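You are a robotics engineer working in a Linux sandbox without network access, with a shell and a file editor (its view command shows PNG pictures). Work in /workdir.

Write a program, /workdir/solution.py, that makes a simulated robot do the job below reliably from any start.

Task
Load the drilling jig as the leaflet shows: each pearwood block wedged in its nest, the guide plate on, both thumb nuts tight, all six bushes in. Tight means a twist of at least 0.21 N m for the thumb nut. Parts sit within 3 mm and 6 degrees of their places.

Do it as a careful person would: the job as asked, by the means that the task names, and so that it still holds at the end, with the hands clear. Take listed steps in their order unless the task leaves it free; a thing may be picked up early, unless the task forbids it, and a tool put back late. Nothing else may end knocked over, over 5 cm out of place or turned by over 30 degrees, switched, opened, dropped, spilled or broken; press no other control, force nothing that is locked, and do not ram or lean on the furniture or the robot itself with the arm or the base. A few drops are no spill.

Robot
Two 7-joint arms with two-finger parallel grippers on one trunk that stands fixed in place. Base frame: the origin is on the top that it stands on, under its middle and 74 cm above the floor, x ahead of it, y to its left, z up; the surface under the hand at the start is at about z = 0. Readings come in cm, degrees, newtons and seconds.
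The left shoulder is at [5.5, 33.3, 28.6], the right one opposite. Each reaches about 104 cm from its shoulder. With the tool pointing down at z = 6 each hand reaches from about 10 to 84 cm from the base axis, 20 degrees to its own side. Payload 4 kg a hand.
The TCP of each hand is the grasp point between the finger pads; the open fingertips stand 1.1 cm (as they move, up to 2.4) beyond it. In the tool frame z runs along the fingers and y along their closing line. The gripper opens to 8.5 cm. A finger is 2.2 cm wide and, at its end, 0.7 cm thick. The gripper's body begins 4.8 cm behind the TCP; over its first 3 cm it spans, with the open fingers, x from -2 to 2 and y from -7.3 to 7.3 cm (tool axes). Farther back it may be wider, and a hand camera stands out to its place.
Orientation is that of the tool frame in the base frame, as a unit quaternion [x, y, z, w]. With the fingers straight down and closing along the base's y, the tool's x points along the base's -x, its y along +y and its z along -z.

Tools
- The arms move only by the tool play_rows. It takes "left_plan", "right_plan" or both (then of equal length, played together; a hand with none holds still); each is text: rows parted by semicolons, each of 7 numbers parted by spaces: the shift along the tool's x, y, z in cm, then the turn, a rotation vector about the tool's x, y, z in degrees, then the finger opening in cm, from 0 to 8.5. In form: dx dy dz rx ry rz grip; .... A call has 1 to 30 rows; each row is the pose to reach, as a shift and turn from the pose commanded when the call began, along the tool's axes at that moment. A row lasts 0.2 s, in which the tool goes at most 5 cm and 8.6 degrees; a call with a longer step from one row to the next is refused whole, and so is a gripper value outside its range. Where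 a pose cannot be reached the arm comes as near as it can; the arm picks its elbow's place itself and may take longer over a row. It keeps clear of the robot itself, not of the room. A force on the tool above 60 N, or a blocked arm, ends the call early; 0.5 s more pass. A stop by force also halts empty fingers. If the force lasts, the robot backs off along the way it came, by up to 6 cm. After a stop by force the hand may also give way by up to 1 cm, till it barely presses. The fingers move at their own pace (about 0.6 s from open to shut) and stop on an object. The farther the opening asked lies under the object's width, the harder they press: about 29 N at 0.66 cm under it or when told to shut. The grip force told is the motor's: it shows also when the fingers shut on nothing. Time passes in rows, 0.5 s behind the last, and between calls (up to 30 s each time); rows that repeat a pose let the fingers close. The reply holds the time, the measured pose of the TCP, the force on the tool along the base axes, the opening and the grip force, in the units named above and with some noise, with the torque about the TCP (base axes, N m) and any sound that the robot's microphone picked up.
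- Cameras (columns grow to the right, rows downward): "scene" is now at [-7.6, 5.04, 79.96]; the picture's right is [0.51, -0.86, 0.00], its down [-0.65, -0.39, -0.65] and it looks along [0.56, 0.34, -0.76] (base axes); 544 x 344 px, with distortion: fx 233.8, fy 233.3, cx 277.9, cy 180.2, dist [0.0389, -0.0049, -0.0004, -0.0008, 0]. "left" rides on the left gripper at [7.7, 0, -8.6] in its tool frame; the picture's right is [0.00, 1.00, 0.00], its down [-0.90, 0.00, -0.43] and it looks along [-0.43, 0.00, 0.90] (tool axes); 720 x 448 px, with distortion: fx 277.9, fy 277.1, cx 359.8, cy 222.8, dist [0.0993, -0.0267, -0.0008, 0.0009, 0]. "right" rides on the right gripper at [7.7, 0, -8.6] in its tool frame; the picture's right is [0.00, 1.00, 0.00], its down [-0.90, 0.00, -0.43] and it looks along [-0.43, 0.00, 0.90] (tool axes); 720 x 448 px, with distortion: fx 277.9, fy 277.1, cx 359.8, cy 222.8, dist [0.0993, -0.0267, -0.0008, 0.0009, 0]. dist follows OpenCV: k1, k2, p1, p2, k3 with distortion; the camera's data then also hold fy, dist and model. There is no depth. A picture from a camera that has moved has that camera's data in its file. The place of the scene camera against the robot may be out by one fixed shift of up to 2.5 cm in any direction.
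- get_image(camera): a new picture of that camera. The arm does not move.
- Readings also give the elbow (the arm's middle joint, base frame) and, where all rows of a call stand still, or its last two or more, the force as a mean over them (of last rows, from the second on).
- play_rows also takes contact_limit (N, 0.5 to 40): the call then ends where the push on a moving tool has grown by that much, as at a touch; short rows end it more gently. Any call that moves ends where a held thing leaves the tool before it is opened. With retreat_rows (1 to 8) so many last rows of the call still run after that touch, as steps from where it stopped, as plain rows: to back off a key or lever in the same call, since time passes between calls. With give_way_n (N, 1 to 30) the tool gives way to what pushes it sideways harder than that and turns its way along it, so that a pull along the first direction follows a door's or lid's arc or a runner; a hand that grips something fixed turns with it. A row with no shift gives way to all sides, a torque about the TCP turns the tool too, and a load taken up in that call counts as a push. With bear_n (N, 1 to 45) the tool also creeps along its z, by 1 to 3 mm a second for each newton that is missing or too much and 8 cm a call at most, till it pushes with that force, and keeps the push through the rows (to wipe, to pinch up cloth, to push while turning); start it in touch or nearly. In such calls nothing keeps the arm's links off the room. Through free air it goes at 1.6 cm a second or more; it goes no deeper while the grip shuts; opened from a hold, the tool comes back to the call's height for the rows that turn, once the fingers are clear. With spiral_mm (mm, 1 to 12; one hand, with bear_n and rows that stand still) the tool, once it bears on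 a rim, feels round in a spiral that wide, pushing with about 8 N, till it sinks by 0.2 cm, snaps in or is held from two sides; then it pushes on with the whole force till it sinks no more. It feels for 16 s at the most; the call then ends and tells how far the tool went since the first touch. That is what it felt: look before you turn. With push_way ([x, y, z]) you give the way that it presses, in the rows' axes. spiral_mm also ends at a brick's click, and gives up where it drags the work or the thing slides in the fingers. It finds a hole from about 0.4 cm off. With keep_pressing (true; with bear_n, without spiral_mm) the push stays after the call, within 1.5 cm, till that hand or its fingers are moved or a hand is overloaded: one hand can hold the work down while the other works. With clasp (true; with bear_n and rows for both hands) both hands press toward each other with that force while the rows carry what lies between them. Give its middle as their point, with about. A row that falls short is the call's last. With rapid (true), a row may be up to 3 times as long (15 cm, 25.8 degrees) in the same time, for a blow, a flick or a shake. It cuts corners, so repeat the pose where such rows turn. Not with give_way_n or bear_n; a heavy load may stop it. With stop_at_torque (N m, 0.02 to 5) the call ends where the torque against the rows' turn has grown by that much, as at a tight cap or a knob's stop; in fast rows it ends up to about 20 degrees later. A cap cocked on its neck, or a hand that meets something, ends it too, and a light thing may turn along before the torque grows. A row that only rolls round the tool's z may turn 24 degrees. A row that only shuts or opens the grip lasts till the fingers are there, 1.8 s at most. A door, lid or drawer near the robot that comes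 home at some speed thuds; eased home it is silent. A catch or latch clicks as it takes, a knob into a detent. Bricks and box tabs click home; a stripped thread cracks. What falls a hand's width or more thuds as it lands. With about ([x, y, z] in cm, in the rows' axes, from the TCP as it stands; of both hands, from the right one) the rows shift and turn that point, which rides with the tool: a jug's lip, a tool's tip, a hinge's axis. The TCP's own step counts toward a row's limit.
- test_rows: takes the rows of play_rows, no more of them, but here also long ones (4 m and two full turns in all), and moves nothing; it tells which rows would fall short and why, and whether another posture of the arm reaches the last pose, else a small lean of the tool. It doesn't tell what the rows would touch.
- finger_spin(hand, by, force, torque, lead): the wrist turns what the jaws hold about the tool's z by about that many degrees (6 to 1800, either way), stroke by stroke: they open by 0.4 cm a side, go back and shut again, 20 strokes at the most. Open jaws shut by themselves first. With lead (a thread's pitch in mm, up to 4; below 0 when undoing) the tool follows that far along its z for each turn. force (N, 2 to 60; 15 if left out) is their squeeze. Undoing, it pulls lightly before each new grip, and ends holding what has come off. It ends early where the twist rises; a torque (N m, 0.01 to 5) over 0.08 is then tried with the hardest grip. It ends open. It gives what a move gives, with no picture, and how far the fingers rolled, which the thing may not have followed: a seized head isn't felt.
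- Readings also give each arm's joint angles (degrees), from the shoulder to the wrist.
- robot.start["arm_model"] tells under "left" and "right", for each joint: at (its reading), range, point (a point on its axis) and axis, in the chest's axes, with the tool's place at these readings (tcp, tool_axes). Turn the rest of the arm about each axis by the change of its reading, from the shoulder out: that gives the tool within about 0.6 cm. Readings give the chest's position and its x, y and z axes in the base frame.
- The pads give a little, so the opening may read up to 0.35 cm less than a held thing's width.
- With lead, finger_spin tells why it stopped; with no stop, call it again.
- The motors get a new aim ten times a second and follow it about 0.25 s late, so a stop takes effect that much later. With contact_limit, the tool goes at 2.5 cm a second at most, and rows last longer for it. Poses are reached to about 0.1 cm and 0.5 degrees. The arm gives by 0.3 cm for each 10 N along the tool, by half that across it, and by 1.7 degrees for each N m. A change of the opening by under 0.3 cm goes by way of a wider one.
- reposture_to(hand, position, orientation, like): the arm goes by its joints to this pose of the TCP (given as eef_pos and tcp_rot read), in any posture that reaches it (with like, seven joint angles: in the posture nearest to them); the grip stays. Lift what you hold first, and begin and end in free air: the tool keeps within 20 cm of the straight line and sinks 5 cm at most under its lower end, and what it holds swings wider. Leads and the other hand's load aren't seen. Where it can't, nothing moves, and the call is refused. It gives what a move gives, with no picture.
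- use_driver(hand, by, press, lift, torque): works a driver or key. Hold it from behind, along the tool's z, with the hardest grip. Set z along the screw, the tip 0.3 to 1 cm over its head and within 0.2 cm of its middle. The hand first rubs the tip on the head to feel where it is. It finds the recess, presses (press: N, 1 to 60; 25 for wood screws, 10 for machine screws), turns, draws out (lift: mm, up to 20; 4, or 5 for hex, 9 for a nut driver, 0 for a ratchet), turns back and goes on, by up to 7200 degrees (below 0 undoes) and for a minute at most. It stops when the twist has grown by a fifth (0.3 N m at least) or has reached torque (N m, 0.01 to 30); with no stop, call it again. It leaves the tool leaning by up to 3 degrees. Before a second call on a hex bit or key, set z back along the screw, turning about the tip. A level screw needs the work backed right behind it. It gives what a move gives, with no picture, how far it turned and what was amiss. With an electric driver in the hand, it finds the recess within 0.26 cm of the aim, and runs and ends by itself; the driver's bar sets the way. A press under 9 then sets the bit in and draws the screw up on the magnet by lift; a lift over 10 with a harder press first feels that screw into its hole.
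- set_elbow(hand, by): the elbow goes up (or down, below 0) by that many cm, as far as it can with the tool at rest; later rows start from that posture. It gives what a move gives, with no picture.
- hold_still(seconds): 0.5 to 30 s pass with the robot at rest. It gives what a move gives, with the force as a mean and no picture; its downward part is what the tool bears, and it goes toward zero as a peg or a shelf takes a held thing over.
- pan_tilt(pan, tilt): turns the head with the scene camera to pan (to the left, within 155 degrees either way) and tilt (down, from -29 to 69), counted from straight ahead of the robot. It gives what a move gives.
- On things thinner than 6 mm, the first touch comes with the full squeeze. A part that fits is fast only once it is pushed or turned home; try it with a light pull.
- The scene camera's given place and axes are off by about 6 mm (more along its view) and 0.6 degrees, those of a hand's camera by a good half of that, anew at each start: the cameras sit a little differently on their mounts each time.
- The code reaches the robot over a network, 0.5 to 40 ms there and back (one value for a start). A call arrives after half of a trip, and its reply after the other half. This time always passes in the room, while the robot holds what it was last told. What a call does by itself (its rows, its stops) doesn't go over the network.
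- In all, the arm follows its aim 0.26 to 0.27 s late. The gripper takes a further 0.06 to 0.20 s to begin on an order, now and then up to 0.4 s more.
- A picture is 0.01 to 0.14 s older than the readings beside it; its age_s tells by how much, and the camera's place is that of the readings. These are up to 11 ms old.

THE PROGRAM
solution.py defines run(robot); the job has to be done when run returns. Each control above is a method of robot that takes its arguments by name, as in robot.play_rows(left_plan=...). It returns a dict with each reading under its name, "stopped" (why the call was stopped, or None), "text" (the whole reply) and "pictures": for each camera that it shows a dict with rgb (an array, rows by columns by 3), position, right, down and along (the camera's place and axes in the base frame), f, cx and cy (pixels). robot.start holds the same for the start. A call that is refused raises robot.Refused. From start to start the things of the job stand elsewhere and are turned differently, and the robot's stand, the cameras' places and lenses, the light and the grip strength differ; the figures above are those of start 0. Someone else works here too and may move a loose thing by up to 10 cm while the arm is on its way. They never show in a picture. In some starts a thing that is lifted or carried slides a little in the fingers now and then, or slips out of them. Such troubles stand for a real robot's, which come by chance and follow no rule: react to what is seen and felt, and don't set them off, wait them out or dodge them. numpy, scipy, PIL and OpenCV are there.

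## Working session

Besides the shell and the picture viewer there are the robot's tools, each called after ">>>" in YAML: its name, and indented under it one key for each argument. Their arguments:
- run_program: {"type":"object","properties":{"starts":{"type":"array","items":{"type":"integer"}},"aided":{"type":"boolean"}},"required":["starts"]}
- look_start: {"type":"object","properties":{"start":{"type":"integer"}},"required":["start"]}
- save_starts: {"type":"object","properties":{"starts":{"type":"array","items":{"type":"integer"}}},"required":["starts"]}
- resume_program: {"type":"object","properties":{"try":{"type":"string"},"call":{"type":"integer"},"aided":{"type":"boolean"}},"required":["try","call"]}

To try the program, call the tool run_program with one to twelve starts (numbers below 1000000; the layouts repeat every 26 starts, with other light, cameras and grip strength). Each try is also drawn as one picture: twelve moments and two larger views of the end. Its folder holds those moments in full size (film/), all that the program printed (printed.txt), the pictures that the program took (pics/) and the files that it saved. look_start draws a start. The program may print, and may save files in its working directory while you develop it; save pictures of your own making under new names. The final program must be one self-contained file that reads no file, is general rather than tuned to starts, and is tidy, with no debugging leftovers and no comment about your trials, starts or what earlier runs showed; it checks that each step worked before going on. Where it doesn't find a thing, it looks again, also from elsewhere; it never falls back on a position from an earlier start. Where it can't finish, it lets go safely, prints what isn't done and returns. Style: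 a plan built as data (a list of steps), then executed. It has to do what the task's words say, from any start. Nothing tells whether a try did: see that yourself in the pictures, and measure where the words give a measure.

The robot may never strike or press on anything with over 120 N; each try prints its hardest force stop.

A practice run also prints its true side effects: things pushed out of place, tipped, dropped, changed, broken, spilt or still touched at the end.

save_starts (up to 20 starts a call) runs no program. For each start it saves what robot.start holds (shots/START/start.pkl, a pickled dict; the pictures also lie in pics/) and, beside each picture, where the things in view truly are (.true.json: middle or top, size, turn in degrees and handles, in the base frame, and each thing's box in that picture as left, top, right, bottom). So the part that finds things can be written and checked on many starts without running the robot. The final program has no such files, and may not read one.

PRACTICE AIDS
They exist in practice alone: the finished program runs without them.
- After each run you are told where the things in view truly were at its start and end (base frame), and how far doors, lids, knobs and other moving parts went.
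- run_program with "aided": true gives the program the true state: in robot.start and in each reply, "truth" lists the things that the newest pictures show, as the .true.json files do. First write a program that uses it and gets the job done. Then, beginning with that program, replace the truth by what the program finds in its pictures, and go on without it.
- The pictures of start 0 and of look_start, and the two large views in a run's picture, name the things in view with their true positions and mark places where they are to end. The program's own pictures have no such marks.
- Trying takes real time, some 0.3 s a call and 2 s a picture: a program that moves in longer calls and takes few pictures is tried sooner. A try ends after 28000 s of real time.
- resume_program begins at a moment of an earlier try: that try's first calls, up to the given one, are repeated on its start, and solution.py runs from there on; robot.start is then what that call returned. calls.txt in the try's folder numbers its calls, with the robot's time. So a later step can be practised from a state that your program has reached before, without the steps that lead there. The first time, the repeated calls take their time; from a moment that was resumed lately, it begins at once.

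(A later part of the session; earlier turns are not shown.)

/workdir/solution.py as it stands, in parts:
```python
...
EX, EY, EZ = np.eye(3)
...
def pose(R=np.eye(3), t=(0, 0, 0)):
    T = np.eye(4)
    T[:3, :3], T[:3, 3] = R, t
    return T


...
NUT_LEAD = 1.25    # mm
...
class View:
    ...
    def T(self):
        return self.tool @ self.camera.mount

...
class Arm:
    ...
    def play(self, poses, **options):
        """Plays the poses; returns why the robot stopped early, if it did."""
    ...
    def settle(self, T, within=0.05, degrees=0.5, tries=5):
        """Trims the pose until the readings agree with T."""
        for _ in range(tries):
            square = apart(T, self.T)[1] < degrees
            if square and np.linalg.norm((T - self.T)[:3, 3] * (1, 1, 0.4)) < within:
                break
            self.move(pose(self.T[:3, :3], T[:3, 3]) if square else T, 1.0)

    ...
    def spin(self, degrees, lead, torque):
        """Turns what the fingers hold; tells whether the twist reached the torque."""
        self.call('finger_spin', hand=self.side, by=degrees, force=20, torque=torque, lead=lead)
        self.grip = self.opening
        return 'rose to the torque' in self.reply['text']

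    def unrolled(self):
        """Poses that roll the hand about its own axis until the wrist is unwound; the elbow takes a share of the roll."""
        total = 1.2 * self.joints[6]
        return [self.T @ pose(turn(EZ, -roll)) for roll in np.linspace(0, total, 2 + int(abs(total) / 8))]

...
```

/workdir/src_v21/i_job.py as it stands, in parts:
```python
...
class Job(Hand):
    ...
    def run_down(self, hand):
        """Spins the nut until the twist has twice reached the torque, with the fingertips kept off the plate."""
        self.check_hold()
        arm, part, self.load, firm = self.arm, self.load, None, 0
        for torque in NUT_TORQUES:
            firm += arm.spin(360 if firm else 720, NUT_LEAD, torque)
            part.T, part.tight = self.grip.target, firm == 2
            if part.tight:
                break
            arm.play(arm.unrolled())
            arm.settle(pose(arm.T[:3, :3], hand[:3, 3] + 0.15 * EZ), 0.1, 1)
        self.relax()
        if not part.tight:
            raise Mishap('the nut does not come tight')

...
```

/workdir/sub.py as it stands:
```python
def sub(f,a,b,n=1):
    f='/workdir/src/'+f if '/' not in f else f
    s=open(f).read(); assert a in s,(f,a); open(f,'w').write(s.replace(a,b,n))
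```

>>> resume_program:
  try: "029_start140"
  call: 650
  aided: true

```text
start 140: the program ran to its end; ended at 1393 s after 140 calls; force stops 0; side effects: none; picture: runs/038_start140/film.png
truly, at the start (base frame, cm): pearwood block middle [9.0, 63.4, 2.3], turned 6.0 degrees; locking wedge middle [42.1, 92.0, 2.0], turned -48.0 degrees; pearwood block middle [7.7, 85.1, 1.3], turned 135.0 degrees; locking wedge middle [22.3, 65.1, 2.0], turned 74.0 degrees; pearwood block middle [46.6, 81.1, 1.3], turned -146.0 degrees; locking wedge middle [16.6, 67.9, 2.0], turned 25.0 degrees; pearwood block middle [40.0, 71.4, 2.3], turned -80.0 degrees; locking wedge middle [26.1, 92.1, 2.0], turned 9.0 degrees; guide plate middle [22.1, 46.0, 1.7], turned -90.0 degrees; small drill bush middle [26.7, 46.1, 1.1], turned 109.0 degrees; small drill bush middle [17.0, 32.0, 1.1], turned -17.0 degrees; small drill bush middle [40.3, 29.1, 1.1], turned -6.0 degrees; small drill bush middle [43.0, 19.5, 1.1], turned -133.0 degrees; large drill bush middle [30.1, 32.4, 1.9], turned -176.0 degrees; large drill bush middle [45.5, 29.3, 1.1], turned -172.0 degrees; thumb nut middle [36.7, 23.5, 3.0], turned -90.0 degrees
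truly, at the end (base frame, cm): pearwood block middle [33.1, 54.5, 3.5], turned 161.0 degrees; locking wedge middle [30.3, 37.5, 3.2], turned -90.0 degrees; pearwood block middle [33.0, 49.2, 4.4], turned 90.0 degrees; locking wedge middle [30.3, 54.6, 3.2], turned 90.0 degrees; pearwood block middle [33.0, 42.8, 4.4], turned 180.0 degrees; locking wedge middle [30.3, 49.2, 5.1], turned 90.0 degrees; pearwood block middle [33.0, 37.5, 3.5], turned -176.0 degrees; locking wedge middle [30.3, 42.8, 5.1], turned 90.0 degrees; guide plate middle [33.7, 46.0, 6.5], turned -90.0 degrees; small drill bush middle [26.7, 46.1, 1.1], turned 109.0 degrees; small drill bush middle [17.0, 32.0, 1.1], turned -17.0 degrees; small drill bush middle [40.3, 29.1, 1.1], turned -6.0 degrees; small drill bush middle [43.0, 19.5, 1.1], turned -133.0 degrees; large drill bush middle [44.4, 38.4, 1.1], turned -172.0 degrees; large drill bush middle [45.5, 29.3, 1.1], turned -172.0 degrees; thumb nut middle [33.8, 32.0, 7.7], turned -129.0 degrees
nut 32.0 -113 grip 42.4 2.6 -0.05 [-113.0]
2 first 0.26 2.6 [-114.0] 
3 first 0.33 2.6 [-115.0] 
5 first 0.28 2.6 [-117.0] 
7 first 0.34 2.6 [-119.0] 
9 first 0.48 2.6 [-120.0] 
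11 first 0.42 2.6 [-122.0] 
13 first 0.63 2.6 [-124.0] 
15 first 0.43 2.65 [-125.0] 
17 first 0.61 2.65 [-126.0] 
19 first 0.49 2.66 [-127.0] 
21 first 0.42 2.66 [-127.0] 
23 first 0.50 2.71 [-127.0] 
25 first 0.47 2.71 [-127.0] 
27 first 0.47 2.76 [-128.0] 
0.5 ['fingers rolled: 59.0', 'strokes: 2', 'stopped: the twist at the wrist rose to the torque asked for'] [-128.0]
1.0 ['fingers rolled: 120.0', 'strokes: 2'] [-129.0]
1.0 ['fingers rolled: 120.0', 'strokes: 2'] [-129.0]
nut 60.0 None grip 42.5 2.8 0.1 []
-2 first -0.13 2.8 [] 
-4 first 0.02 2.76 [] 
-6 first -0.05 2.76 [] 
-8 first -0.02 2.72 [] 
-10 first -0.01 2.72 [] 
-12 first 0.08 2.68 [] 
-14 first 0.14 2.65 [] 
-16 first 0.12 2.65 [] 
-18 first -0.09 2.63 [] 
-19 first -0.33 2.63 [] 
-21 first -0.37 2.63 [] 
-23 first -0.04 2.63 [] 
-26 first -0.24 2.63 [] 
-27 first -0.29 2.63 [] 
-27 first 0.16 2.63 [] 
-25 first 0.39 2.63 [] 
-23 first 0.42 2.63 [] 
-21 first 0.35 2.63 [] 
-19 first 0.45 2.63 [] 
-17 first 0.49 2.63 [] 
-15 first 0.57 2.62 [] 
-13 first 0.56 2.62 [] 
-11 first 0.58 2.62 [] 
-9 first 0.53 2.67 [] 
-7 first 0.56 2.67 [] 
-5 first 0.35 2.72 [] 
-3 first 0.48 2.74 [] 
-1 first 0.30 2.74 [] 
1 first 0.44 2.74 [] 
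3 first 0.41 2.79 [] 
5 first 0.33 2.79 [] 
8 first 0.30 2.79 [-31.0]
```

```bash
cd /workdir && cp final_v21.py solution.py
```

```text
(no output)
```

```bash
cd /workdir && md5sum solution.py final_v21.py && diff -r src src_v21 | head -20; grep -n "NUT_TORQUES" src/*.py
```

```text
252feccb2616fd7e415354955ec5f869  solution.py
252feccb2616fd7e415354955ec5f869  final_v21.py
diff -r src/a_geom.py src_v21/a_geom.py
1,5d0
< """Loads the drilling jig with the left hand.
< 
< The hand's camera finds the jig and the parts by fitting their edges. Each part is then picked up, turned over on the
< bench if need be, felt into its place and looked at again. The steps are listed in `build_plan`.
< """
src/i_job.py:4:NUT_TORQUES = 5 * (0.3,) + 7 * (0.25,)    # for one spin after another: a weak grip slips before the higher one
src/i_job.py:284:        for torque in NUT_TORQUES:
```

```bash
cd /workdir && cat > e1.py <<'EOF'
from sub import sub
sub('i_job.py', """a weak grip slips before the higher one
""", """a weak grip slips before the higher one
LAST_TORQUE = 0.45    # leaves a margin, since the wrist's readings scatter; a weak grip just slips
""")
sub('i_job.py', '''        """Spins the nut until the twist has twice reached the torque, with the fingertips kept off the plate."""
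''', '''        """Spins the nut until the twist has twice reached the torque and then once more, harder,
        with the fingertips kept off the plate."""
''')
sub('i_job.py', '''            part.T, part.tight = self.grip.target, firm == 2
            if part.tight:
                break
            arm.play(arm.unrolled())
            arm.settle(pose(arm.T[:3, :3], hand[:3, 3] + 0.15 * EZ), 0.1, 1)
''', '''            part.T, part.tight = self.grip.target, firm == 2
            arm.play(arm.unrolled())
            arm.settle(pose(arm.T[:3, :3], hand[:3, 3] + 0.15 * EZ), 0.1, 1)
            if part.tight:
                arm.spin(120, NUT_LEAD, LAST_TORQUE)
                break
''')
EOF
PYTHONPATH=. python3 e1.py && sh mk.sh "" && python3 chk.py && cp solution.py final_v22.py && cp -r src src_v22 && diff final_v21.py solution.py; md5sum solution.py
```

```text
once only: ['run']
undefined: {'also'}
max line 130 lines 2160
[]
1776a1777
> LAST_TORQUE = 0.45    # leaves a margin, since the wrist's readings scatter; a weak grip just slips
2053c2054,2055
<         """Spins the nut until the twist has twice reached the torque, with the fingertips kept off the plate."""
---
>         """Spins the nut until the twist has twice reached the torque and then once more, harder,
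>         with the fingertips kept off the plate."""
2059,2060d2060
<             if part.tight:
<                 break
2062a2063,2065
>             if part.tight:
>                 arm.spin(120, NUT_LEAD, LAST_TORQUE)
>                 break
821742e4694142d3a00fc135ecc53584  solution.py
```

>>> run_program:
  starts: [209,210,212,213,214,216,219,221,227,232]
  aided: false

```text
start 209: the program ran to its end; ended at 2046 s after 1181 calls; force stops 0; side effects: none; picture: runs/039_start209/film.png
truly, at the start (base frame, cm): pearwood block middle [21.6, 74.1, 2.3], turned -9.0 degrees; locking wedge middle [46.2, 61.7, 2.0], turned -36.0 degrees; pearwood block middle [48.2, 72.0, 1.3], turned 9.0 degrees; locking wedge middle [48.3, 80.5, 2.0], turned -52.0 degrees; pearwood block middle [14.6, 78.8, 1.3], turned 152.0 degrees; locking wedge middle [25.9, 63.1, 1.2], turned 34.0 degrees; pearwood block middle [38.9, 66.7, 2.3], turned -66.0 degrees; locking wedge middle [26.7, 76.0, 2.0], turned 82.0 degrees; guide plate middle [22.1, 46.0, 1.7], turned -90.0 degrees; small drill bush middle [41.3, 33.7, 1.1], turned 138.0 degrees; small drill bush middle [27.8, 40.5, 1.9], turned 136.0 degrees; small drill bush middle [24.5, 28.5, 0.8], turned -180.0 degrees; small drill bush middle [14.5, 22.0, 1.1], turned -165.0 degrees; large drill bush middle [16.0, 42.5, 1.1], turned -161.0 degrees; large drill bush middle [9.8, 43.2, 1.1], turned 99.0 degrees; thumb nut middle [36.7, 23.5, 3.0], turned -90.0 degrees
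truly, at the end (base frame, cm): pearwood block middle [33.0, 37.5, 3.5], turned 38.0 degrees; locking wedge middle [30.3, 54.5, 3.2], turned -90.0 degrees; pearwood block middle [33.1, 49.2, 4.4], turned 0.0 degrees; locking wedge middle [30.2, 42.7, 5.1], turned -90.0 degrees; pearwood block middle [33.0, 42.8, 4.4], turned 90.0 degrees; locking wedge middle [30.3, 37.5, 3.2], turned 90.0 degrees; pearwood block middle [33.0, 54.5, 3.5], turned -180.0 degrees; locking wedge middle [30.3, 49.2, 5.1], turned 90.0 degrees; guide plate middle [33.8, 46.0, 6.5], turned -90.0 degrees; small drill bush middle [33.8, 44.1, 7.0], turned 153.0 degrees; small drill bush middle [33.7, 41.6, 7.0], turned -11.0 degrees; small drill bush middle [33.8, 48.0, 7.0], turned 20.0 degrees; large drill bush middle [33.7, 37.5, 7.0], turned 176.0 degrees; large drill bush middle [33.8, 54.5, 7.0], turned 79.0 degrees; thumb nut middle [33.8, 32.0, 7.7], turned -100.0 degrees; thumb nut middle [33.8, 60.0, 7.7], turned -23.0 degrees
block 1: the block is not between the fingers as it should be
The jig is loaded.

start 210: the program ran to its end; ended at 1727 s after 997 calls; force stops 0; side effects: none; picture: runs/039_start210/film.png
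truly, at the start (base frame, cm): pearwood block middle [9.5, 68.5, 2.3], turned -29.0 degrees; locking wedge middle [21.3, 69.2, 2.0], turned -142.0 degrees; pearwood block middle [9.2, 78.3, 1.3], turned -19.0 degrees; locking wedge middle [30.9, 66.6, 2.0], turned 148.0 degrees; pearwood block middle [28.8, 99.0, 1.3], turned 42.0 degrees; locking wedge middle [17.5, 67.8, 2.0], turned -108.0 degrees; pearwood block middle [38.2, 66.9, 2.3], turned -69.0 degrees; locking wedge middle [32.9, 78.2, 2.0], turned -158.0 degrees; guide plate middle [22.1, 46.0, 1.7], turned -90.0 degrees; small drill bush middle [13.2, 57.6, 1.1], turned 76.0 degrees; small drill bush middle [21.0, 27.2, 1.1], turned 167.0 degrees; small drill bush middle [11.4, 44.4, 1.1], turned -93.0 degrees; small drill bush middle [41.7, 27.8, 1.1], turned -1.0 degrees; large drill bush middle [40.1, 58.7, 1.1], turned -75.0 degrees; large drill bush middle [29.7, 30.1, 1.9], turned -52.0 degrees; thumb nut middle [36.7, 23.5, 3.0], turned -90.0 degrees
truly, at the end (base frame, cm): pearwood block middle [33.0, 37.5, 3.5], turned 89.0 degrees; locking wedge middle [30.3, 42.8, 5.1], turned -90.0 degrees; pearwood block middle [33.0, 42.8, 4.4], turned -90.0 degrees; locking wedge middle [30.3, 37.4, 3.2], turned 90.0 degrees; pearwood block middle [33.0, 49.2, 4.4], turned 0.0 degrees; locking wedge middle [30.3, 49.1, 5.1], turned -90.0 degrees; pearwood block middle [33.0, 54.5, 3.5], turned -39.0 degrees; locking wedge middle [30.3, 54.4, 3.2], turned 90.0 degrees; guide plate middle [33.8, 46.0, 6.5], turned -90.0 degrees; small drill bush middle [33.8, 50.5, 7.0], turned 16.0 degrees; small drill bush middle [33.8, 41.5, 7.0], turned -72.0 degrees; small drill bush middle [33.8, 44.0, 7.0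], turned -99.0 degrees; small drill bush middle [33.8, 47.9, 7.0], turned 104.0 degrees; large drill bush middle [33.8, 37.5, 7.0], turned -60.0 degrees; large drill bush middle [33.9, 54.5, 7.0], turned -25.0 degrees; thumb nut middle [33.8, 60.0, 7.7], turned -49.0 degrees
The jig is loaded.

start 212: the program ran to its end; ended at 1824 s after 1049 calls; force stops 0; side effects: none; picture: runs/039_start212/film.png
truly, at the start (base frame, cm): pearwood block middle [9.9, 64.4, 2.3], turned -20.0 degrees; locking wedge middle [50.6, 69.9, 2.0], turned 88.0 degrees; pearwood block middle [39.1, 87.6, 1.3], turned -89.0 degrees; locking wedge middle [39.4, 61.4, 2.0], turned 168.0 degrees; pearwood block middle [28.8, 97.9, 1.3], turned -62.0 degrees; locking wedge middle [18.6, 91.9, 1.2], turned -41.0 degrees; pearwood block middle [31.2, 66.8, 2.3], turned -34.0 degrees; locking wedge middle [20.5, 74.5, 2.0], turned 42.0 degrees; guide plate middle [22.1, 46.0, 1.7], turned -90.0 degrees; small drill bush middle [50.1, 19.6, 1.1], turned 51.0 degrees; small drill bush middle [40.2, 29.6, 1.1], turned 104.0 degrees; small drill bush middle [43.3, 37.4, 1.1], turned -48.0 degrees; small drill bush middle [15.0, 30.1, 1.1], turned -79.0 degrees; large drill bush middle [42.4, 23.6, 1.1], turned -118.0 degrees; large drill bush middle [7.4, 41.1, 1.1], turned -66.0 degrees; thumb nut middle [28.5, 23.2, 2.6], turned -88.0 degrees
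truly, at the end (base frame, cm): pearwood block middle [33.1, 54.5, 3.5], turned -175.0 degrees; locking wedge middle [30.3, 42.7, 5.1], turned 90.0 degrees; pearwood block middle [33.0, 49.2, 4.4], turned 180.0 degrees; locking wedge middle [30.3, 49.2, 5.1], turned -90.0 degrees; pearwood block middle [33.0, 42.8, 4.4], turned -90.0 degrees; locking wedge middle [30.3, 37.4, 3.2], turned -90.0 degrees; pearwood block middle [33.0, 37.5, 3.5], turned 42.0 degrees; locking wedge middle [30.3, 54.5, 3.2], turned -90.0 degrees; guide plate middle [33.7, 46.0, 6.5], turned -90.0 degrees; small drill bush middle [33.7, 50.4, 7.0], turned 105.0 degrees; small drill bush middle [33.8, 44.0, 7.0], turned 119.0 degrees; small drill bush middle [33.8, 41.5, 7.0], turned 32.0 degrees; small drill bush middle [33.8, 47.9, 7.0], turned 15.0 degrees; large drill bush middle [33.7, 54.4, 7.0], turned -59.0 degrees; large drill bush middle [33.8, 37.5, 7.0], turned -91.0 degrees; thumb nut middle [33.8, 60.0, 7.7], turned -42.0 degrees
The jig is loaded.

start 213: the program ran to its end; ended at 1904 s after 1090 calls; force stops 0; side effects: none; picture: runs/039_start213/film.png
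truly, at the start (base frame, cm): pearwood block middle [12.6, 72.9, 2.3], turned -18.0 degrees; locking wedge middle [33.2, 66.9, 1.2], turned 41.0 degrees; pearwood block middle [15.0, 87.5, 1.3], turned 81.0 degrees; locking wedge middle [42.1, 78.8, 2.0], turned -6.0 degrees; pearwood block middle [16.1, 62.8, 1.3], turned 6.0 degrees; locking wedge middle [31.7, 74.9, 2.0], turned -163.0 degrees; pearwood block middle [37.6, 68.4, 2.3], turned -78.0 degrees; locking wedge middle [25.2, 91.0, 2.0], turned -121.0 degrees; guide plate middle [22.1, 46.0, 1.7], turned -90.0 degrees; small drill bush middle [7.2, 15.1, 1.1], turned -122.0 degrees; small drill bush middle [42.5, 19.9, 1.1], turned -82.0 degrees; small drill bush middle [40.2, 39.1, 1.1], turned -103.0 degrees; small drill bush middle [15.4, 21.0, 1.1], turned 0.0 degrees; large drill bush middle [12.3, 47.6, 1.1], turned 66.0 degrees; large drill bush middle [44.7, 27.8, 1.1], turned 6.0 degrees; thumb nut middle [27.3, 20.2, 2.6], turned -103.0 degrees
truly, at the end (base frame, cm): pearwood block middle [33.0, 37.5, 3.5], turned -14.0 degrees; locking wedge middle [30.3, 37.5, 3.2], turned -90.0 degrees; pearwood block middle [33.1, 49.2, 4.4], turned 0.0 degrees; locking wedge middle [30.3, 54.5, 3.2], turned -90.0 degrees; pearwood block middle [33.0, 42.8, 4.4], turned -90.0 degrees; locking wedge middle [30.3, 42.7, 5.1], turned -90.0 degrees; pearwood block middle [33.1, 54.5, 3.5], turned 41.0 degrees; locking wedge middle [30.3, 49.1, 5.1], turned -90.0 degrees; guide plate middle [33.7, 46.0, 6.5], turned -90.0 degrees; small drill bush middle [33.7, 44.1, 7.0], turned -105.0 degrees; small drill bush middle [33.7, 41.5, 7.0], turned 23.0 degrees; small drill bush middle [33.7, 50.4, 7.0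], turned -88.0 degrees; small drill bush middle [33.7, 47.9, 7.0], turned 154.0 degrees; large drill bush middle [33.7, 54.5, 7.0], turned 59.0 degrees; large drill bush middle [33.7, 37.5, 7.0], turned 67.0 degrees; thumb nut middle [33.8, 32.0, 7.7], turned -113.0 degrees
The jig is loaded.

start 214: the program ran to its end; ended at 1698 s after 984 calls; force stops 0; side effects: none; picture: runs/039_start214/film.png
truly, at the start (base frame, cm): pearwood block middle [20.6, 73.6, 2.3], turned -23.0 degrees; locking wedge middle [47.6, 43.9, 2.0], turned -9.0 degrees; pearwood block middle [41.3, 72.0, 1.3], turned 152.0 degrees; locking wedge middle [42.9, 80.7, 2.0], turned -10.0 degrees; pearwood block middle [46.0, 53.0, 1.3], turned 3.0 degrees; locking wedge middle [24.5, 96.0, 2.0], turned 126.0 degrees; pearwood block middle [30.0, 66.9, 2.3], turned -44.0 degrees; locking wedge middle [40.8, 88.8, 2.0], turned 177.0 degrees; guide plate middle [22.1, 45.9, 1.7], turned -89.0 degrees; small drill bush middle [41.0, 49.4, 1.1], turned -74.0 degrees; small drill bush middle [35.7, 27.8, 1.1], turned 27.0 degrees; small drill bush middle [27.9, 27.5, 1.1], turned 40.0 degrees; large drill bush middle [43.0, 36.6, 1.1], turned 2.0 degrees; large drill bush middle [44.1, 28.7, 1.1], turned -41.0 degrees; thumb nut middle [35.3, 23.2, 2.8], turned -94.0 degrees; thumb nut middle [28.2, 18.5, 2.6], turned -87.0 degrees
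truly, at the end (base frame, cm): pearwood block middle [33.0, 37.5, 3.5], turned -69.0 degrees; locking wedge middle [30.3, 54.6, 3.2], turned -90.0 degrees; pearwood block middle [33.0, 42.8, 4.4], turned 90.0 degrees; locking wedge middle [30.3, 37.6, 3.2], turned -90.0 degrees; pearwood block middle [33.1, 49.2, 4.4], turned 0.0 degrees; locking wedge middle [30.3, 42.8, 5.1], turned 90.0 degrees; pearwood block middle [33.0, 54.5, 3.5], turned -140.0 degrees; locking wedge middle [30.3, 49.2, 5.1], turned -90.0 degrees; guide plate middle [33.8, 46.0, 6.5], turned -90.0 degrees; small drill bush middle [33.8, 41.6, 7.0], turned -15.0 degrees; small drill bush middle [33.8, 47.9, 7.0], turned -153.0 degrees; small drill bush middle [33.8, 44.0, 7.0], turned 146.0 degrees; large drill bush middle [33.8, 54.5, 7.0], turned 45.0 degrees; large drill bush middle [33.8, 37.5, 7.0], turned 10.0 degrees; thumb nut middle [33.8, 32.0, 7.7], turned -110.0 degrees; thumb nut middle [33.8, 60.0, 7.7], turned -44.0 degrees
large bush 1: the large bush is not between the fingers as it should be
The jig is loaded.

start 216: the program ran to its end; ended at 1742 s after 940 calls; force stops 0; side effects: none; picture: runs/039_start216/film.png
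truly, at the start (base frame, cm): pearwood block middle [11.4, 63.7, 2.3], turned -21.0 degrees; locking wedge middle [40.0, 86.8, 2.0], turned 1.0 degrees; pearwood block middle [7.1, 70.6, 1.3], turned 50.0 degrees; locking wedge middle [29.0, 68.5, 2.0], turned 77.0 degrees; pearwood block middle [36.5, 95.5, 1.3], turned -89.0 degrees; locking wedge middle [20.8, 74.6, 2.0], turned -108.0 degrees; pearwood block middle [24.2, 68.1, 2.3], turned -60.0 degrees; locking wedge middle [44.8, 57.9, 2.0], turned -82.0 degrees; guide plate middle [22.1, 46.0, 1.7], turned -90.0 degrees; small drill bush middle [23.0, 27.0, 1.1], turned 148.0 degrees; small drill bush middle [31.9, 32.4, 1.9], turned -164.0 degrees; small drill bush middle [18.3, 21.5, 1.1], turned -30.0 degrees; small drill bush middle [44.0, 50.2, 1.1], turned 106.0 degrees; large drill bush middle [43.2, 35.1, 1.1], turned 56.0 degrees; large drill bush middle [44.4, 28.5, 1.1], turned 132.0 degrees; thumb nut middle [31.4, 23.6, 2.1], turned -104.0 degrees
truly, at the end (base frame, cm): pearwood block middle [33.1, 54.5, 3.5], turned 68.0 degrees; locking wedge middle [30.3, 42.8, 5.1], turned 90.0 degrees; pearwood block middle [33.0, 42.8, 4.4], turned 0.0 degrees; locking wedge middle [30.3, 54.5, 3.2], turned 90.0 degrees; pearwood block middle [33.1, 49.2, 4.4], turned 180.0 degrees; locking wedge middle [30.3, 49.2, 5.1], turned -90.0 degrees; pearwood block middle [33.0, 37.5, 3.5], turned -2.0 degrees; locking wedge middle [30.3, 37.5, 3.2], turned -90.0 degrees; guide plate middle [33.8, 46.0, 6.5], turned -90.0 degrees; small drill bush middle [33.8, 47.9, 7.0], turned -89.0 degrees; small drill bush middle [33.9, 50.4, 7.0], turned -137.0 degrees; small drill bush middle [33.8, 44.0, 7.0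], turned -72.0 degrees; small drill bush middle [33.8, 41.6, 7.0], turned 166.0 degrees; large drill bush middle [33.8, 37.5, 7.0], turned 86.0 degrees; large drill bush middle [33.9, 54.5, 7.0], turned 178.0 degrees; thumb nut middle [33.8, 60.0, 7.7], turned -69.0 degrees
block 1: there is no room for the fingers round the small bush
The jig is loaded.

start 219: the program ran to its end; ended at 2619 s after 1574 calls; force stops 0; side effects: none; picture: runs/039_start219/film.png
truly, at the start (base frame, cm): pearwood block middle [22.0, 78.3, 2.3], turned 12.0 degrees; locking wedge middle [9.1, 90.6, 2.0], turned 159.0 degrees; pearwood block middle [36.5, 84.2, 1.3], turned -65.0 degrees; locking wedge middle [25.9, 57.6, 1.3], turned 90.0 degrees; pearwood block middle [43.1, 61.2, 1.3], turned 153.0 degrees; locking wedge middle [18.6, 91.1, 2.0], turned 42.0 degrees; pearwood block middle [43.1, 76.5, 2.3], turned -27.0 degrees; locking wedge middle [43.2, 93.5, 2.0], turned -59.0 degrees; guide plate middle [22.1, 56.0, 1.7], turned -90.0 degrees; small drill bush middle [26.5, 41.2, 1.1], turned -93.0 degrees; small drill bush middle [44.6, 43.5, 1.1], turned 67.0 degrees; small drill bush middle [42.8, 67.3, 1.1], turned 36.0 degrees; small drill bush middle [38.3, 53.8, 1.1], turned -78.0 degrees; large drill bush middle [36.8, 41.3, 1.9], turned -170.0 degrees; large drill bush middle [13.1, 22.3, 1.1], turned 14.0 degrees; thumb nut middle [36.8, 33.5, 3.0], turned -107.0 degrees
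truly, at the end (base frame, cm): pearwood block middle [33.0, 47.5, 3.5], turned -178.0 degrees; locking wedge middle [30.3, 59.2, 5.1], turned 90.0 degrees; pearwood block middle [33.1, 59.2, 4.4], turned -90.0 degrees; locking wedge middle [30.3, 64.6, 3.2], turned 90.0 degrees; pearwood block middle [33.1, 52.8, 4.4], turned 90.0 degrees; locking wedge middle [30.3, 52.7, 5.1], turned 90.0 degrees; pearwood block middle [33.1, 64.5, 3.5], turned 180.0 degrees; locking wedge middle [30.3, 47.5, 3.2], turned -90.0 degrees; guide plate middle [33.8, 56.0, 6.5], turned -90.0 degrees; small drill bush middle [33.8, 58.0, 7.0], turned -32.0 degrees; small drill bush middle [33.9, 51.6, 7.0], turned 141.0 degrees; small drill bush middle [33.8, 54.1, 7.0], turned 21.0 degrees; small drill bush middle [33.8, 60.5, 7.0], turned -32.0 degrees; large drill bush middle [33.8, 64.5, 7.0], turned 145.0 degrees; large drill bush middle [33.8, 47.6, 7.0], turned 118.0 degrees; thumb nut middle [33.8, 42.0, 7.7], turned -121.0 degrees
block 1: the block is not between the fingers as it should be
wedge 4: the wedge is not between the fingers as it should be
large bush 1: the large bush is not between the fingers as it should be
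large bush 1: the large bush is not between the fingers as it should be
large bush 1: the large bush is not between the fingers as it should be
large bush 1: the large bush is not between the fingers as it should be
The jig is loaded.

start 221: the program ran to its end; ended at 1810 s after 1049 calls; force stops 0; side effects: none; picture: runs/039_start221/film.png
truly, at the start (base frame, cm): pearwood block middle [15.3, 73.7, 2.3], turned 20.0 degrees; locking wedge middle [9.5, 81.0, 2.0], turned -155.0 degrees; pearwood block middle [40.1, 72.3, 1.3], turned -8.0 degrees; locking wedge middle [14.4, 58.5, 2.0], turned 80.0 degrees; pearwood block middle [45.0, 86.1, 1.3], turned 73.0 degrees; locking wedge middle [37.0, 92.5, 2.0], turned 12.0 degrees; pearwood block middle [41.1, 66.3, 2.3], turned -67.0 degrees; locking wedge middle [43.0, 59.2, 2.0], turned 145.0 degrees; guide plate middle [22.1, 46.0, 1.7], turned -90.0 degrees; small drill bush middle [26.7, 28.3, 0.8], turned 180.0 degrees; small drill bush middle [40.1, 30.2, 1.1], turned -164.0 degrees; small drill bush middle [46.7, 18.6, 1.1], turned -8.0 degrees; small drill bush middle [41.1, 19.3, 1.1], turned -58.0 degrees; large drill bush middle [4.9, 18.6, 1.1], turned -16.0 degrees; large drill bush middle [15.9, 33.6, 1.1], turned 146.0 degrees; thumb nut middle [36.7, 23.5, 3.0], turned -90.0 degrees
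truly, at the end (base frame, cm): pearwood block middle [33.0, 54.5, 3.5], turned 151.0 degrees; locking wedge middle [30.3, 54.5, 3.2], turned 90.0 degrees; pearwood block middle [33.0, 42.8, 4.4], turned -90.0 degrees; locking wedge middle [30.3, 42.8, 5.1], turned 90.0 degrees; pearwood block middle [33.0, 49.2, 4.4], turned 0.0 degrees; locking wedge middle [30.3, 49.1, 5.1], turned 90.0 degrees; pearwood block middle [33.0, 37.5, 3.5], turned 76.0 degrees; locking wedge middle [30.3, 37.5, 3.2], turned 90.0 degrees; guide plate middle [33.7, 46.0, 6.5], turned -90.0 degrees; small drill bush middle [33.7, 41.5, 7.0], turned 71.0 degrees; small drill bush middle [33.7, 44.0, 7.0], turned -150.0 degrees; small drill bush middle [33.8, 50.4, 7.0], turned 46.0 degrees; small drill bush middle [33.8, 47.9, 7.0], turned 33.0 degrees; large drill bush middle [33.7, 37.5, 7.0], turned 102.0 degrees; large drill bush middle [33.8, 54.5, 7.0], turned -170.0 degrees; thumb nut middle [33.8, 32.0, 7.7], turned -89.0 degrees
The jig is loaded.

start 227: the program ran to its end; ended at 1928 s after 1150 calls; force stops 0; side effects: none; picture: runs/039_start227/film.png
truly, at the start (base frame, cm): pearwood block middle [13.0, 62.1, 2.3], turned 10.0 degrees; locking wedge middle [36.2, 72.6, 2.0], turned 97.0 degrees; pearwood block middle [47.7, 76.1, 1.3], turned -9.0 degrees; locking wedge middle [36.5, 89.3, 2.0], turned -78.0 degrees; pearwood block middle [15.8, 69.6, 1.3], turned 56.0 degrees; locking wedge middle [31.3, 66.2, 0.5], turned 155.0 degrees; pearwood block middle [43.0, 58.6, 2.3], turned -34.0 degrees; locking wedge middle [41.4, 73.9, 2.0], turned 134.0 degrees; guide plate middle [22.1, 46.0, 1.7], turned -90.0 degrees; small drill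 bush middle [32.0, 33.7, 1.9], turned 108.0 degrees; small drill bush middle [10.5, 47.2, 1.1], turned -86.0 degrees; small drill bush middle [49.4, 15.0, 1.1], turned 112.0 degrees; small drill bush middle [22.0, 13.9, 0.8], turned 179.0 degrees; large drill bush middle [44.0, 30.2, 1.1], turned -70.0 degrees; large drill bush middle [16.7, 21.3, 1.1], turned 158.0 degrees; thumb nut middle [31.5, 18.8, 2.3], turned -97.0 degrees
truly, at the end (base frame, cm): pearwood block middle [33.1, 54.5, 3.5], turned 23.0 degrees; locking wedge middle [30.3, 49.1, 5.1], turned 90.0 degrees; pearwood block middle [33.0, 42.8, 4.4], turned -90.0 degrees; locking wedge middle [30.3, 54.4, 3.2], turned -91.0 degrees; pearwood block middle [33.1, 49.2, 4.4], turned 0.0 degrees; locking wedge middle [30.3, 37.4, 3.2], turned 90.0 degrees; pearwood block middle [33.0, 37.5, 3.5], turned 61.0 degrees; locking wedge middle [30.3, 42.7, 5.1], turned 90.0 degrees; guide plate middle [33.7, 46.0, 6.5], turned -90.0 degrees; small drill bush middle [33.8, 44.1, 7.0], turned -102.0 degrees; small drill bush middle [33.7, 47.9, 7.0], turned -129.0 degrees; small drill bush middle [33.8, 41.5, 7.0], turned -14.0 degrees; large drill bush middle [33.7, 37.5, 7.0], turned -26.0 degrees; large drill bush middle [33.7, 54.5, 7.0], turned -124.0 degrees; thumb nut middle [33.8, 60.0, 7.7], turned -52.0 degrees; thumb nut middle [33.8, 32.0, 7.7], turned -111.0 degrees
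The jig is loaded.

start 232: the program ran to its end; ended at 1825 s after 1052 calls; force stops 0; side effects: none; picture: runs/039_start232/film.png
truly, at the start (base frame, cm): pearwood block middle [35.5, 74.2, 2.3], turned -27.0 degrees; locking wedge middle [43.8, 80.1, 2.0], turned -121.0 degrees; pearwood block middle [5.5, 62.1, 1.3], turned -72.0 degrees; locking wedge middle [5.7, 80.9, 2.0], turned 100.0 degrees; pearwood block middle [17.7, 89.0, 1.3], turned -152.0 degrees; locking wedge middle [34.6, 69.3, 2.0], turned 162.0 degrees; pearwood block middle [16.5, 67.0, 2.3], turned -49.0 degrees; locking wedge middle [6.6, 47.8, 2.0], turned 146.0 degrees; guide plate middle [22.1, 46.0, 1.7], turned -90.0 degrees; small drill bush middle [38.5, 35.6, 0.8], turned 92.0 degrees; small drill bush middle [41.5, 35.4, 1.1], turned -158.0 degrees; small drill bush middle [41.8, 23.1, 1.1], turned -58.0 degrees; small drill bush middle [54.7, 14.5, 1.1], turned 96.0 degrees; large drill bush middle [14.4, 20.3, 1.1], turned -28.0 degrees; large drill bush middle [51.5, 20.0, 1.1], turned -17.0 degrees; thumb nut middle [23.6, 23.0, 2.6], turned -102.0 degrees
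truly, at the end (base frame, cm): pearwood block middle [33.1, 54.5, 3.5], turned 42.0 degrees; locking wedge middle [30.3, 49.1, 5.1], turned -90.0 degrees; pearwood block middle [33.1, 49.2, 4.4], turned 180.0 degrees; locking wedge middle [30.3, 54.5, 3.2], turned 91.0 degrees; pearwood block middle [33.0, 42.8, 4.4], turned 90.0 degrees; locking wedge middle [30.3, 42.7, 5.1], turned -90.0 degrees; pearwood block middle [33.0, 37.5, 3.5], turned 124.0 degrees; locking wedge middle [30.3, 37.4, 3.2], turned 90.0 degrees; guide plate middle [33.8, 46.0, 6.5], turned -90.0 degrees; small drill bush middle [33.8, 41.5, 7.0], turned 77.0 degrees; small drill bush middle [33.8, 47.9, 7.0], turned -69.0 degrees; small drill bush middle [33.8, 44.0, 7.0], turned -28.0 degrees; large drill bush middle [33.8, 54.5, 7.0], turned 81.0 degrees; large drill bush middle [33.8, 37.5, 7.0], turned -45.0 degrees; thumb nut middle [33.8, 60.0, 7.7], turned -53.0 degrees; thumb nut middle [33.8, 32.0, 7.7], turned -97.0 degrees
The jig is loaded.
```

```bash
cd /workdir && md5sum solution.py final_v22.py && cat > endpics3.py <<'EOF'
import sys, glob, cv2, numpy as np
rows=[]
for d in sorted(glob.glob(f'runs/{sys.argv[1]}_start*')):
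    p=sorted(glob.glob(d+'/pics/*_left.png'),key=lambda f:int(f.split('/')[-1].split('_')[0]))
    ims=[cv2.imread(f) for f in p[-6:]]
    def gold(i):
        h=cv2.cvtColor(i,cv2.COLOR_BGR2HSV); return ((h[...,0]>15)&(h[...,0]<30)&(h[...,1]>170)).sum()
    a=max(ims[:2],key=gold); b=max(ims[4:],key=gold)
    im=np.hstack([cv2.resize(i,(560,348)) for i in (a,b)])
    cv2.putText(im,d[-3:],(5,25),0,0.9,(0,255,255),2)
    rows.append(im)
cv2.imwrite('v/end0.png',np.vstack(rows[:5])); cv2.imwrite('v/end1.png',np.vstack(rows[5:]))
EOF
python3 endpics3.py 039; for d in runs/039_*; do echo $d $(grep finger_spin $d/calls.txt | awk '{printf "%s@%s ",$1,$2}') last $(tail -1 $d/calls.txt); done
```

```text
821742e4694142d3a00fc135ecc53584  solution.py
821742e4694142d3a00fc135ecc53584  final_v22.py
runs/039_start209 687@1027.5 690@1083.8 692@1139.2 696@1159.1 698@1199.7 700@1210.4 737@1299.7 740@1355.3 743@1410.8 745@1430.4 747@1443.5 750@1470.1 last 1181 2046.0 s play_rows
runs/039_start210 537@788.2 540@843.8 543@899.7 546@917.7 548@932.3 550@943.4 584@1031.0 587@1086.1 590@1141.5 593@1160.2 595@1174.2 600@1189.3 last 997 1727.3 s play_rows
runs/039_start212 590@879.4 593@935.5 596@999.7 600@1016.9 602@1030.6 639@1119.2 642@1174.6 645@1231.2 647@1248.5 650@1266.0 652@1278.4 last 1049 1824.1 s play_rows
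runs/039_start213 591@911.7 594@967.2 597@1022.8 600@1040.8 602@1056.0 606@1070.3 647@1165.4 650@1220.8 652@1276.7 655@1297.9 657@1311.0 660@1325.5 last 1090 1904.3 s play_rows
runs/039_start214 562@827.6 566@884.4 570@940.9 573@959.2 576@974.5 579@986.7 648@1115.5 651@1170.7 654@1225.7 657@1247.3 659@1261.8 661@1273.6 last 984 1697.9 s play_rows
runs/039_start216 545@849.7 548@905.5 551@961.6 554@980.3 556@1017.2 558@1035.3 596@1127.7 599@1183.8 601@1238.8 604@1259.9 607@1274.6 610@1293.4 last 940 1741.6 s play_rows
runs/039_start219 905@1317.0 908@1372.7 910@1427.4 913@1446.1 915@1474.1 918@1494.6 922@1505.3 960@1595.9 963@1650.8 966@1708.3 968@1725.8 970@1760.6 973@1804.0 976@1823.8 last 1574 2618.9 s play_rows
runs/039_start221 564@823.2 568@879.4 571@935.0 574@954.1 576@968.0 579@985.4 615@1073.4 618@1128.9 621@1184.2 624@1202.9 626@1216.7 628@1226.3 last 1049 1810.4 s play_rows
runs/039_start227 628@895.9 631@951.4 634@1007.8 637@1025.6 639@1039.8 642@1056.9 710@1200.1 713@1255.6 717@1311.7 720@1332.2 724@1347.8 727@1362.7 last 1150 1928.0 s play_rows
runs/039_start232 596@891.6 599@947.2 602@1003.7 607@1022.8 609@1037.2 611@1048.9 652@1141.1 655@1196.2 658@1251.9 660@1269.6 662@1283.5 664@1296.6 last 1052 1825.2 s play_rows
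```

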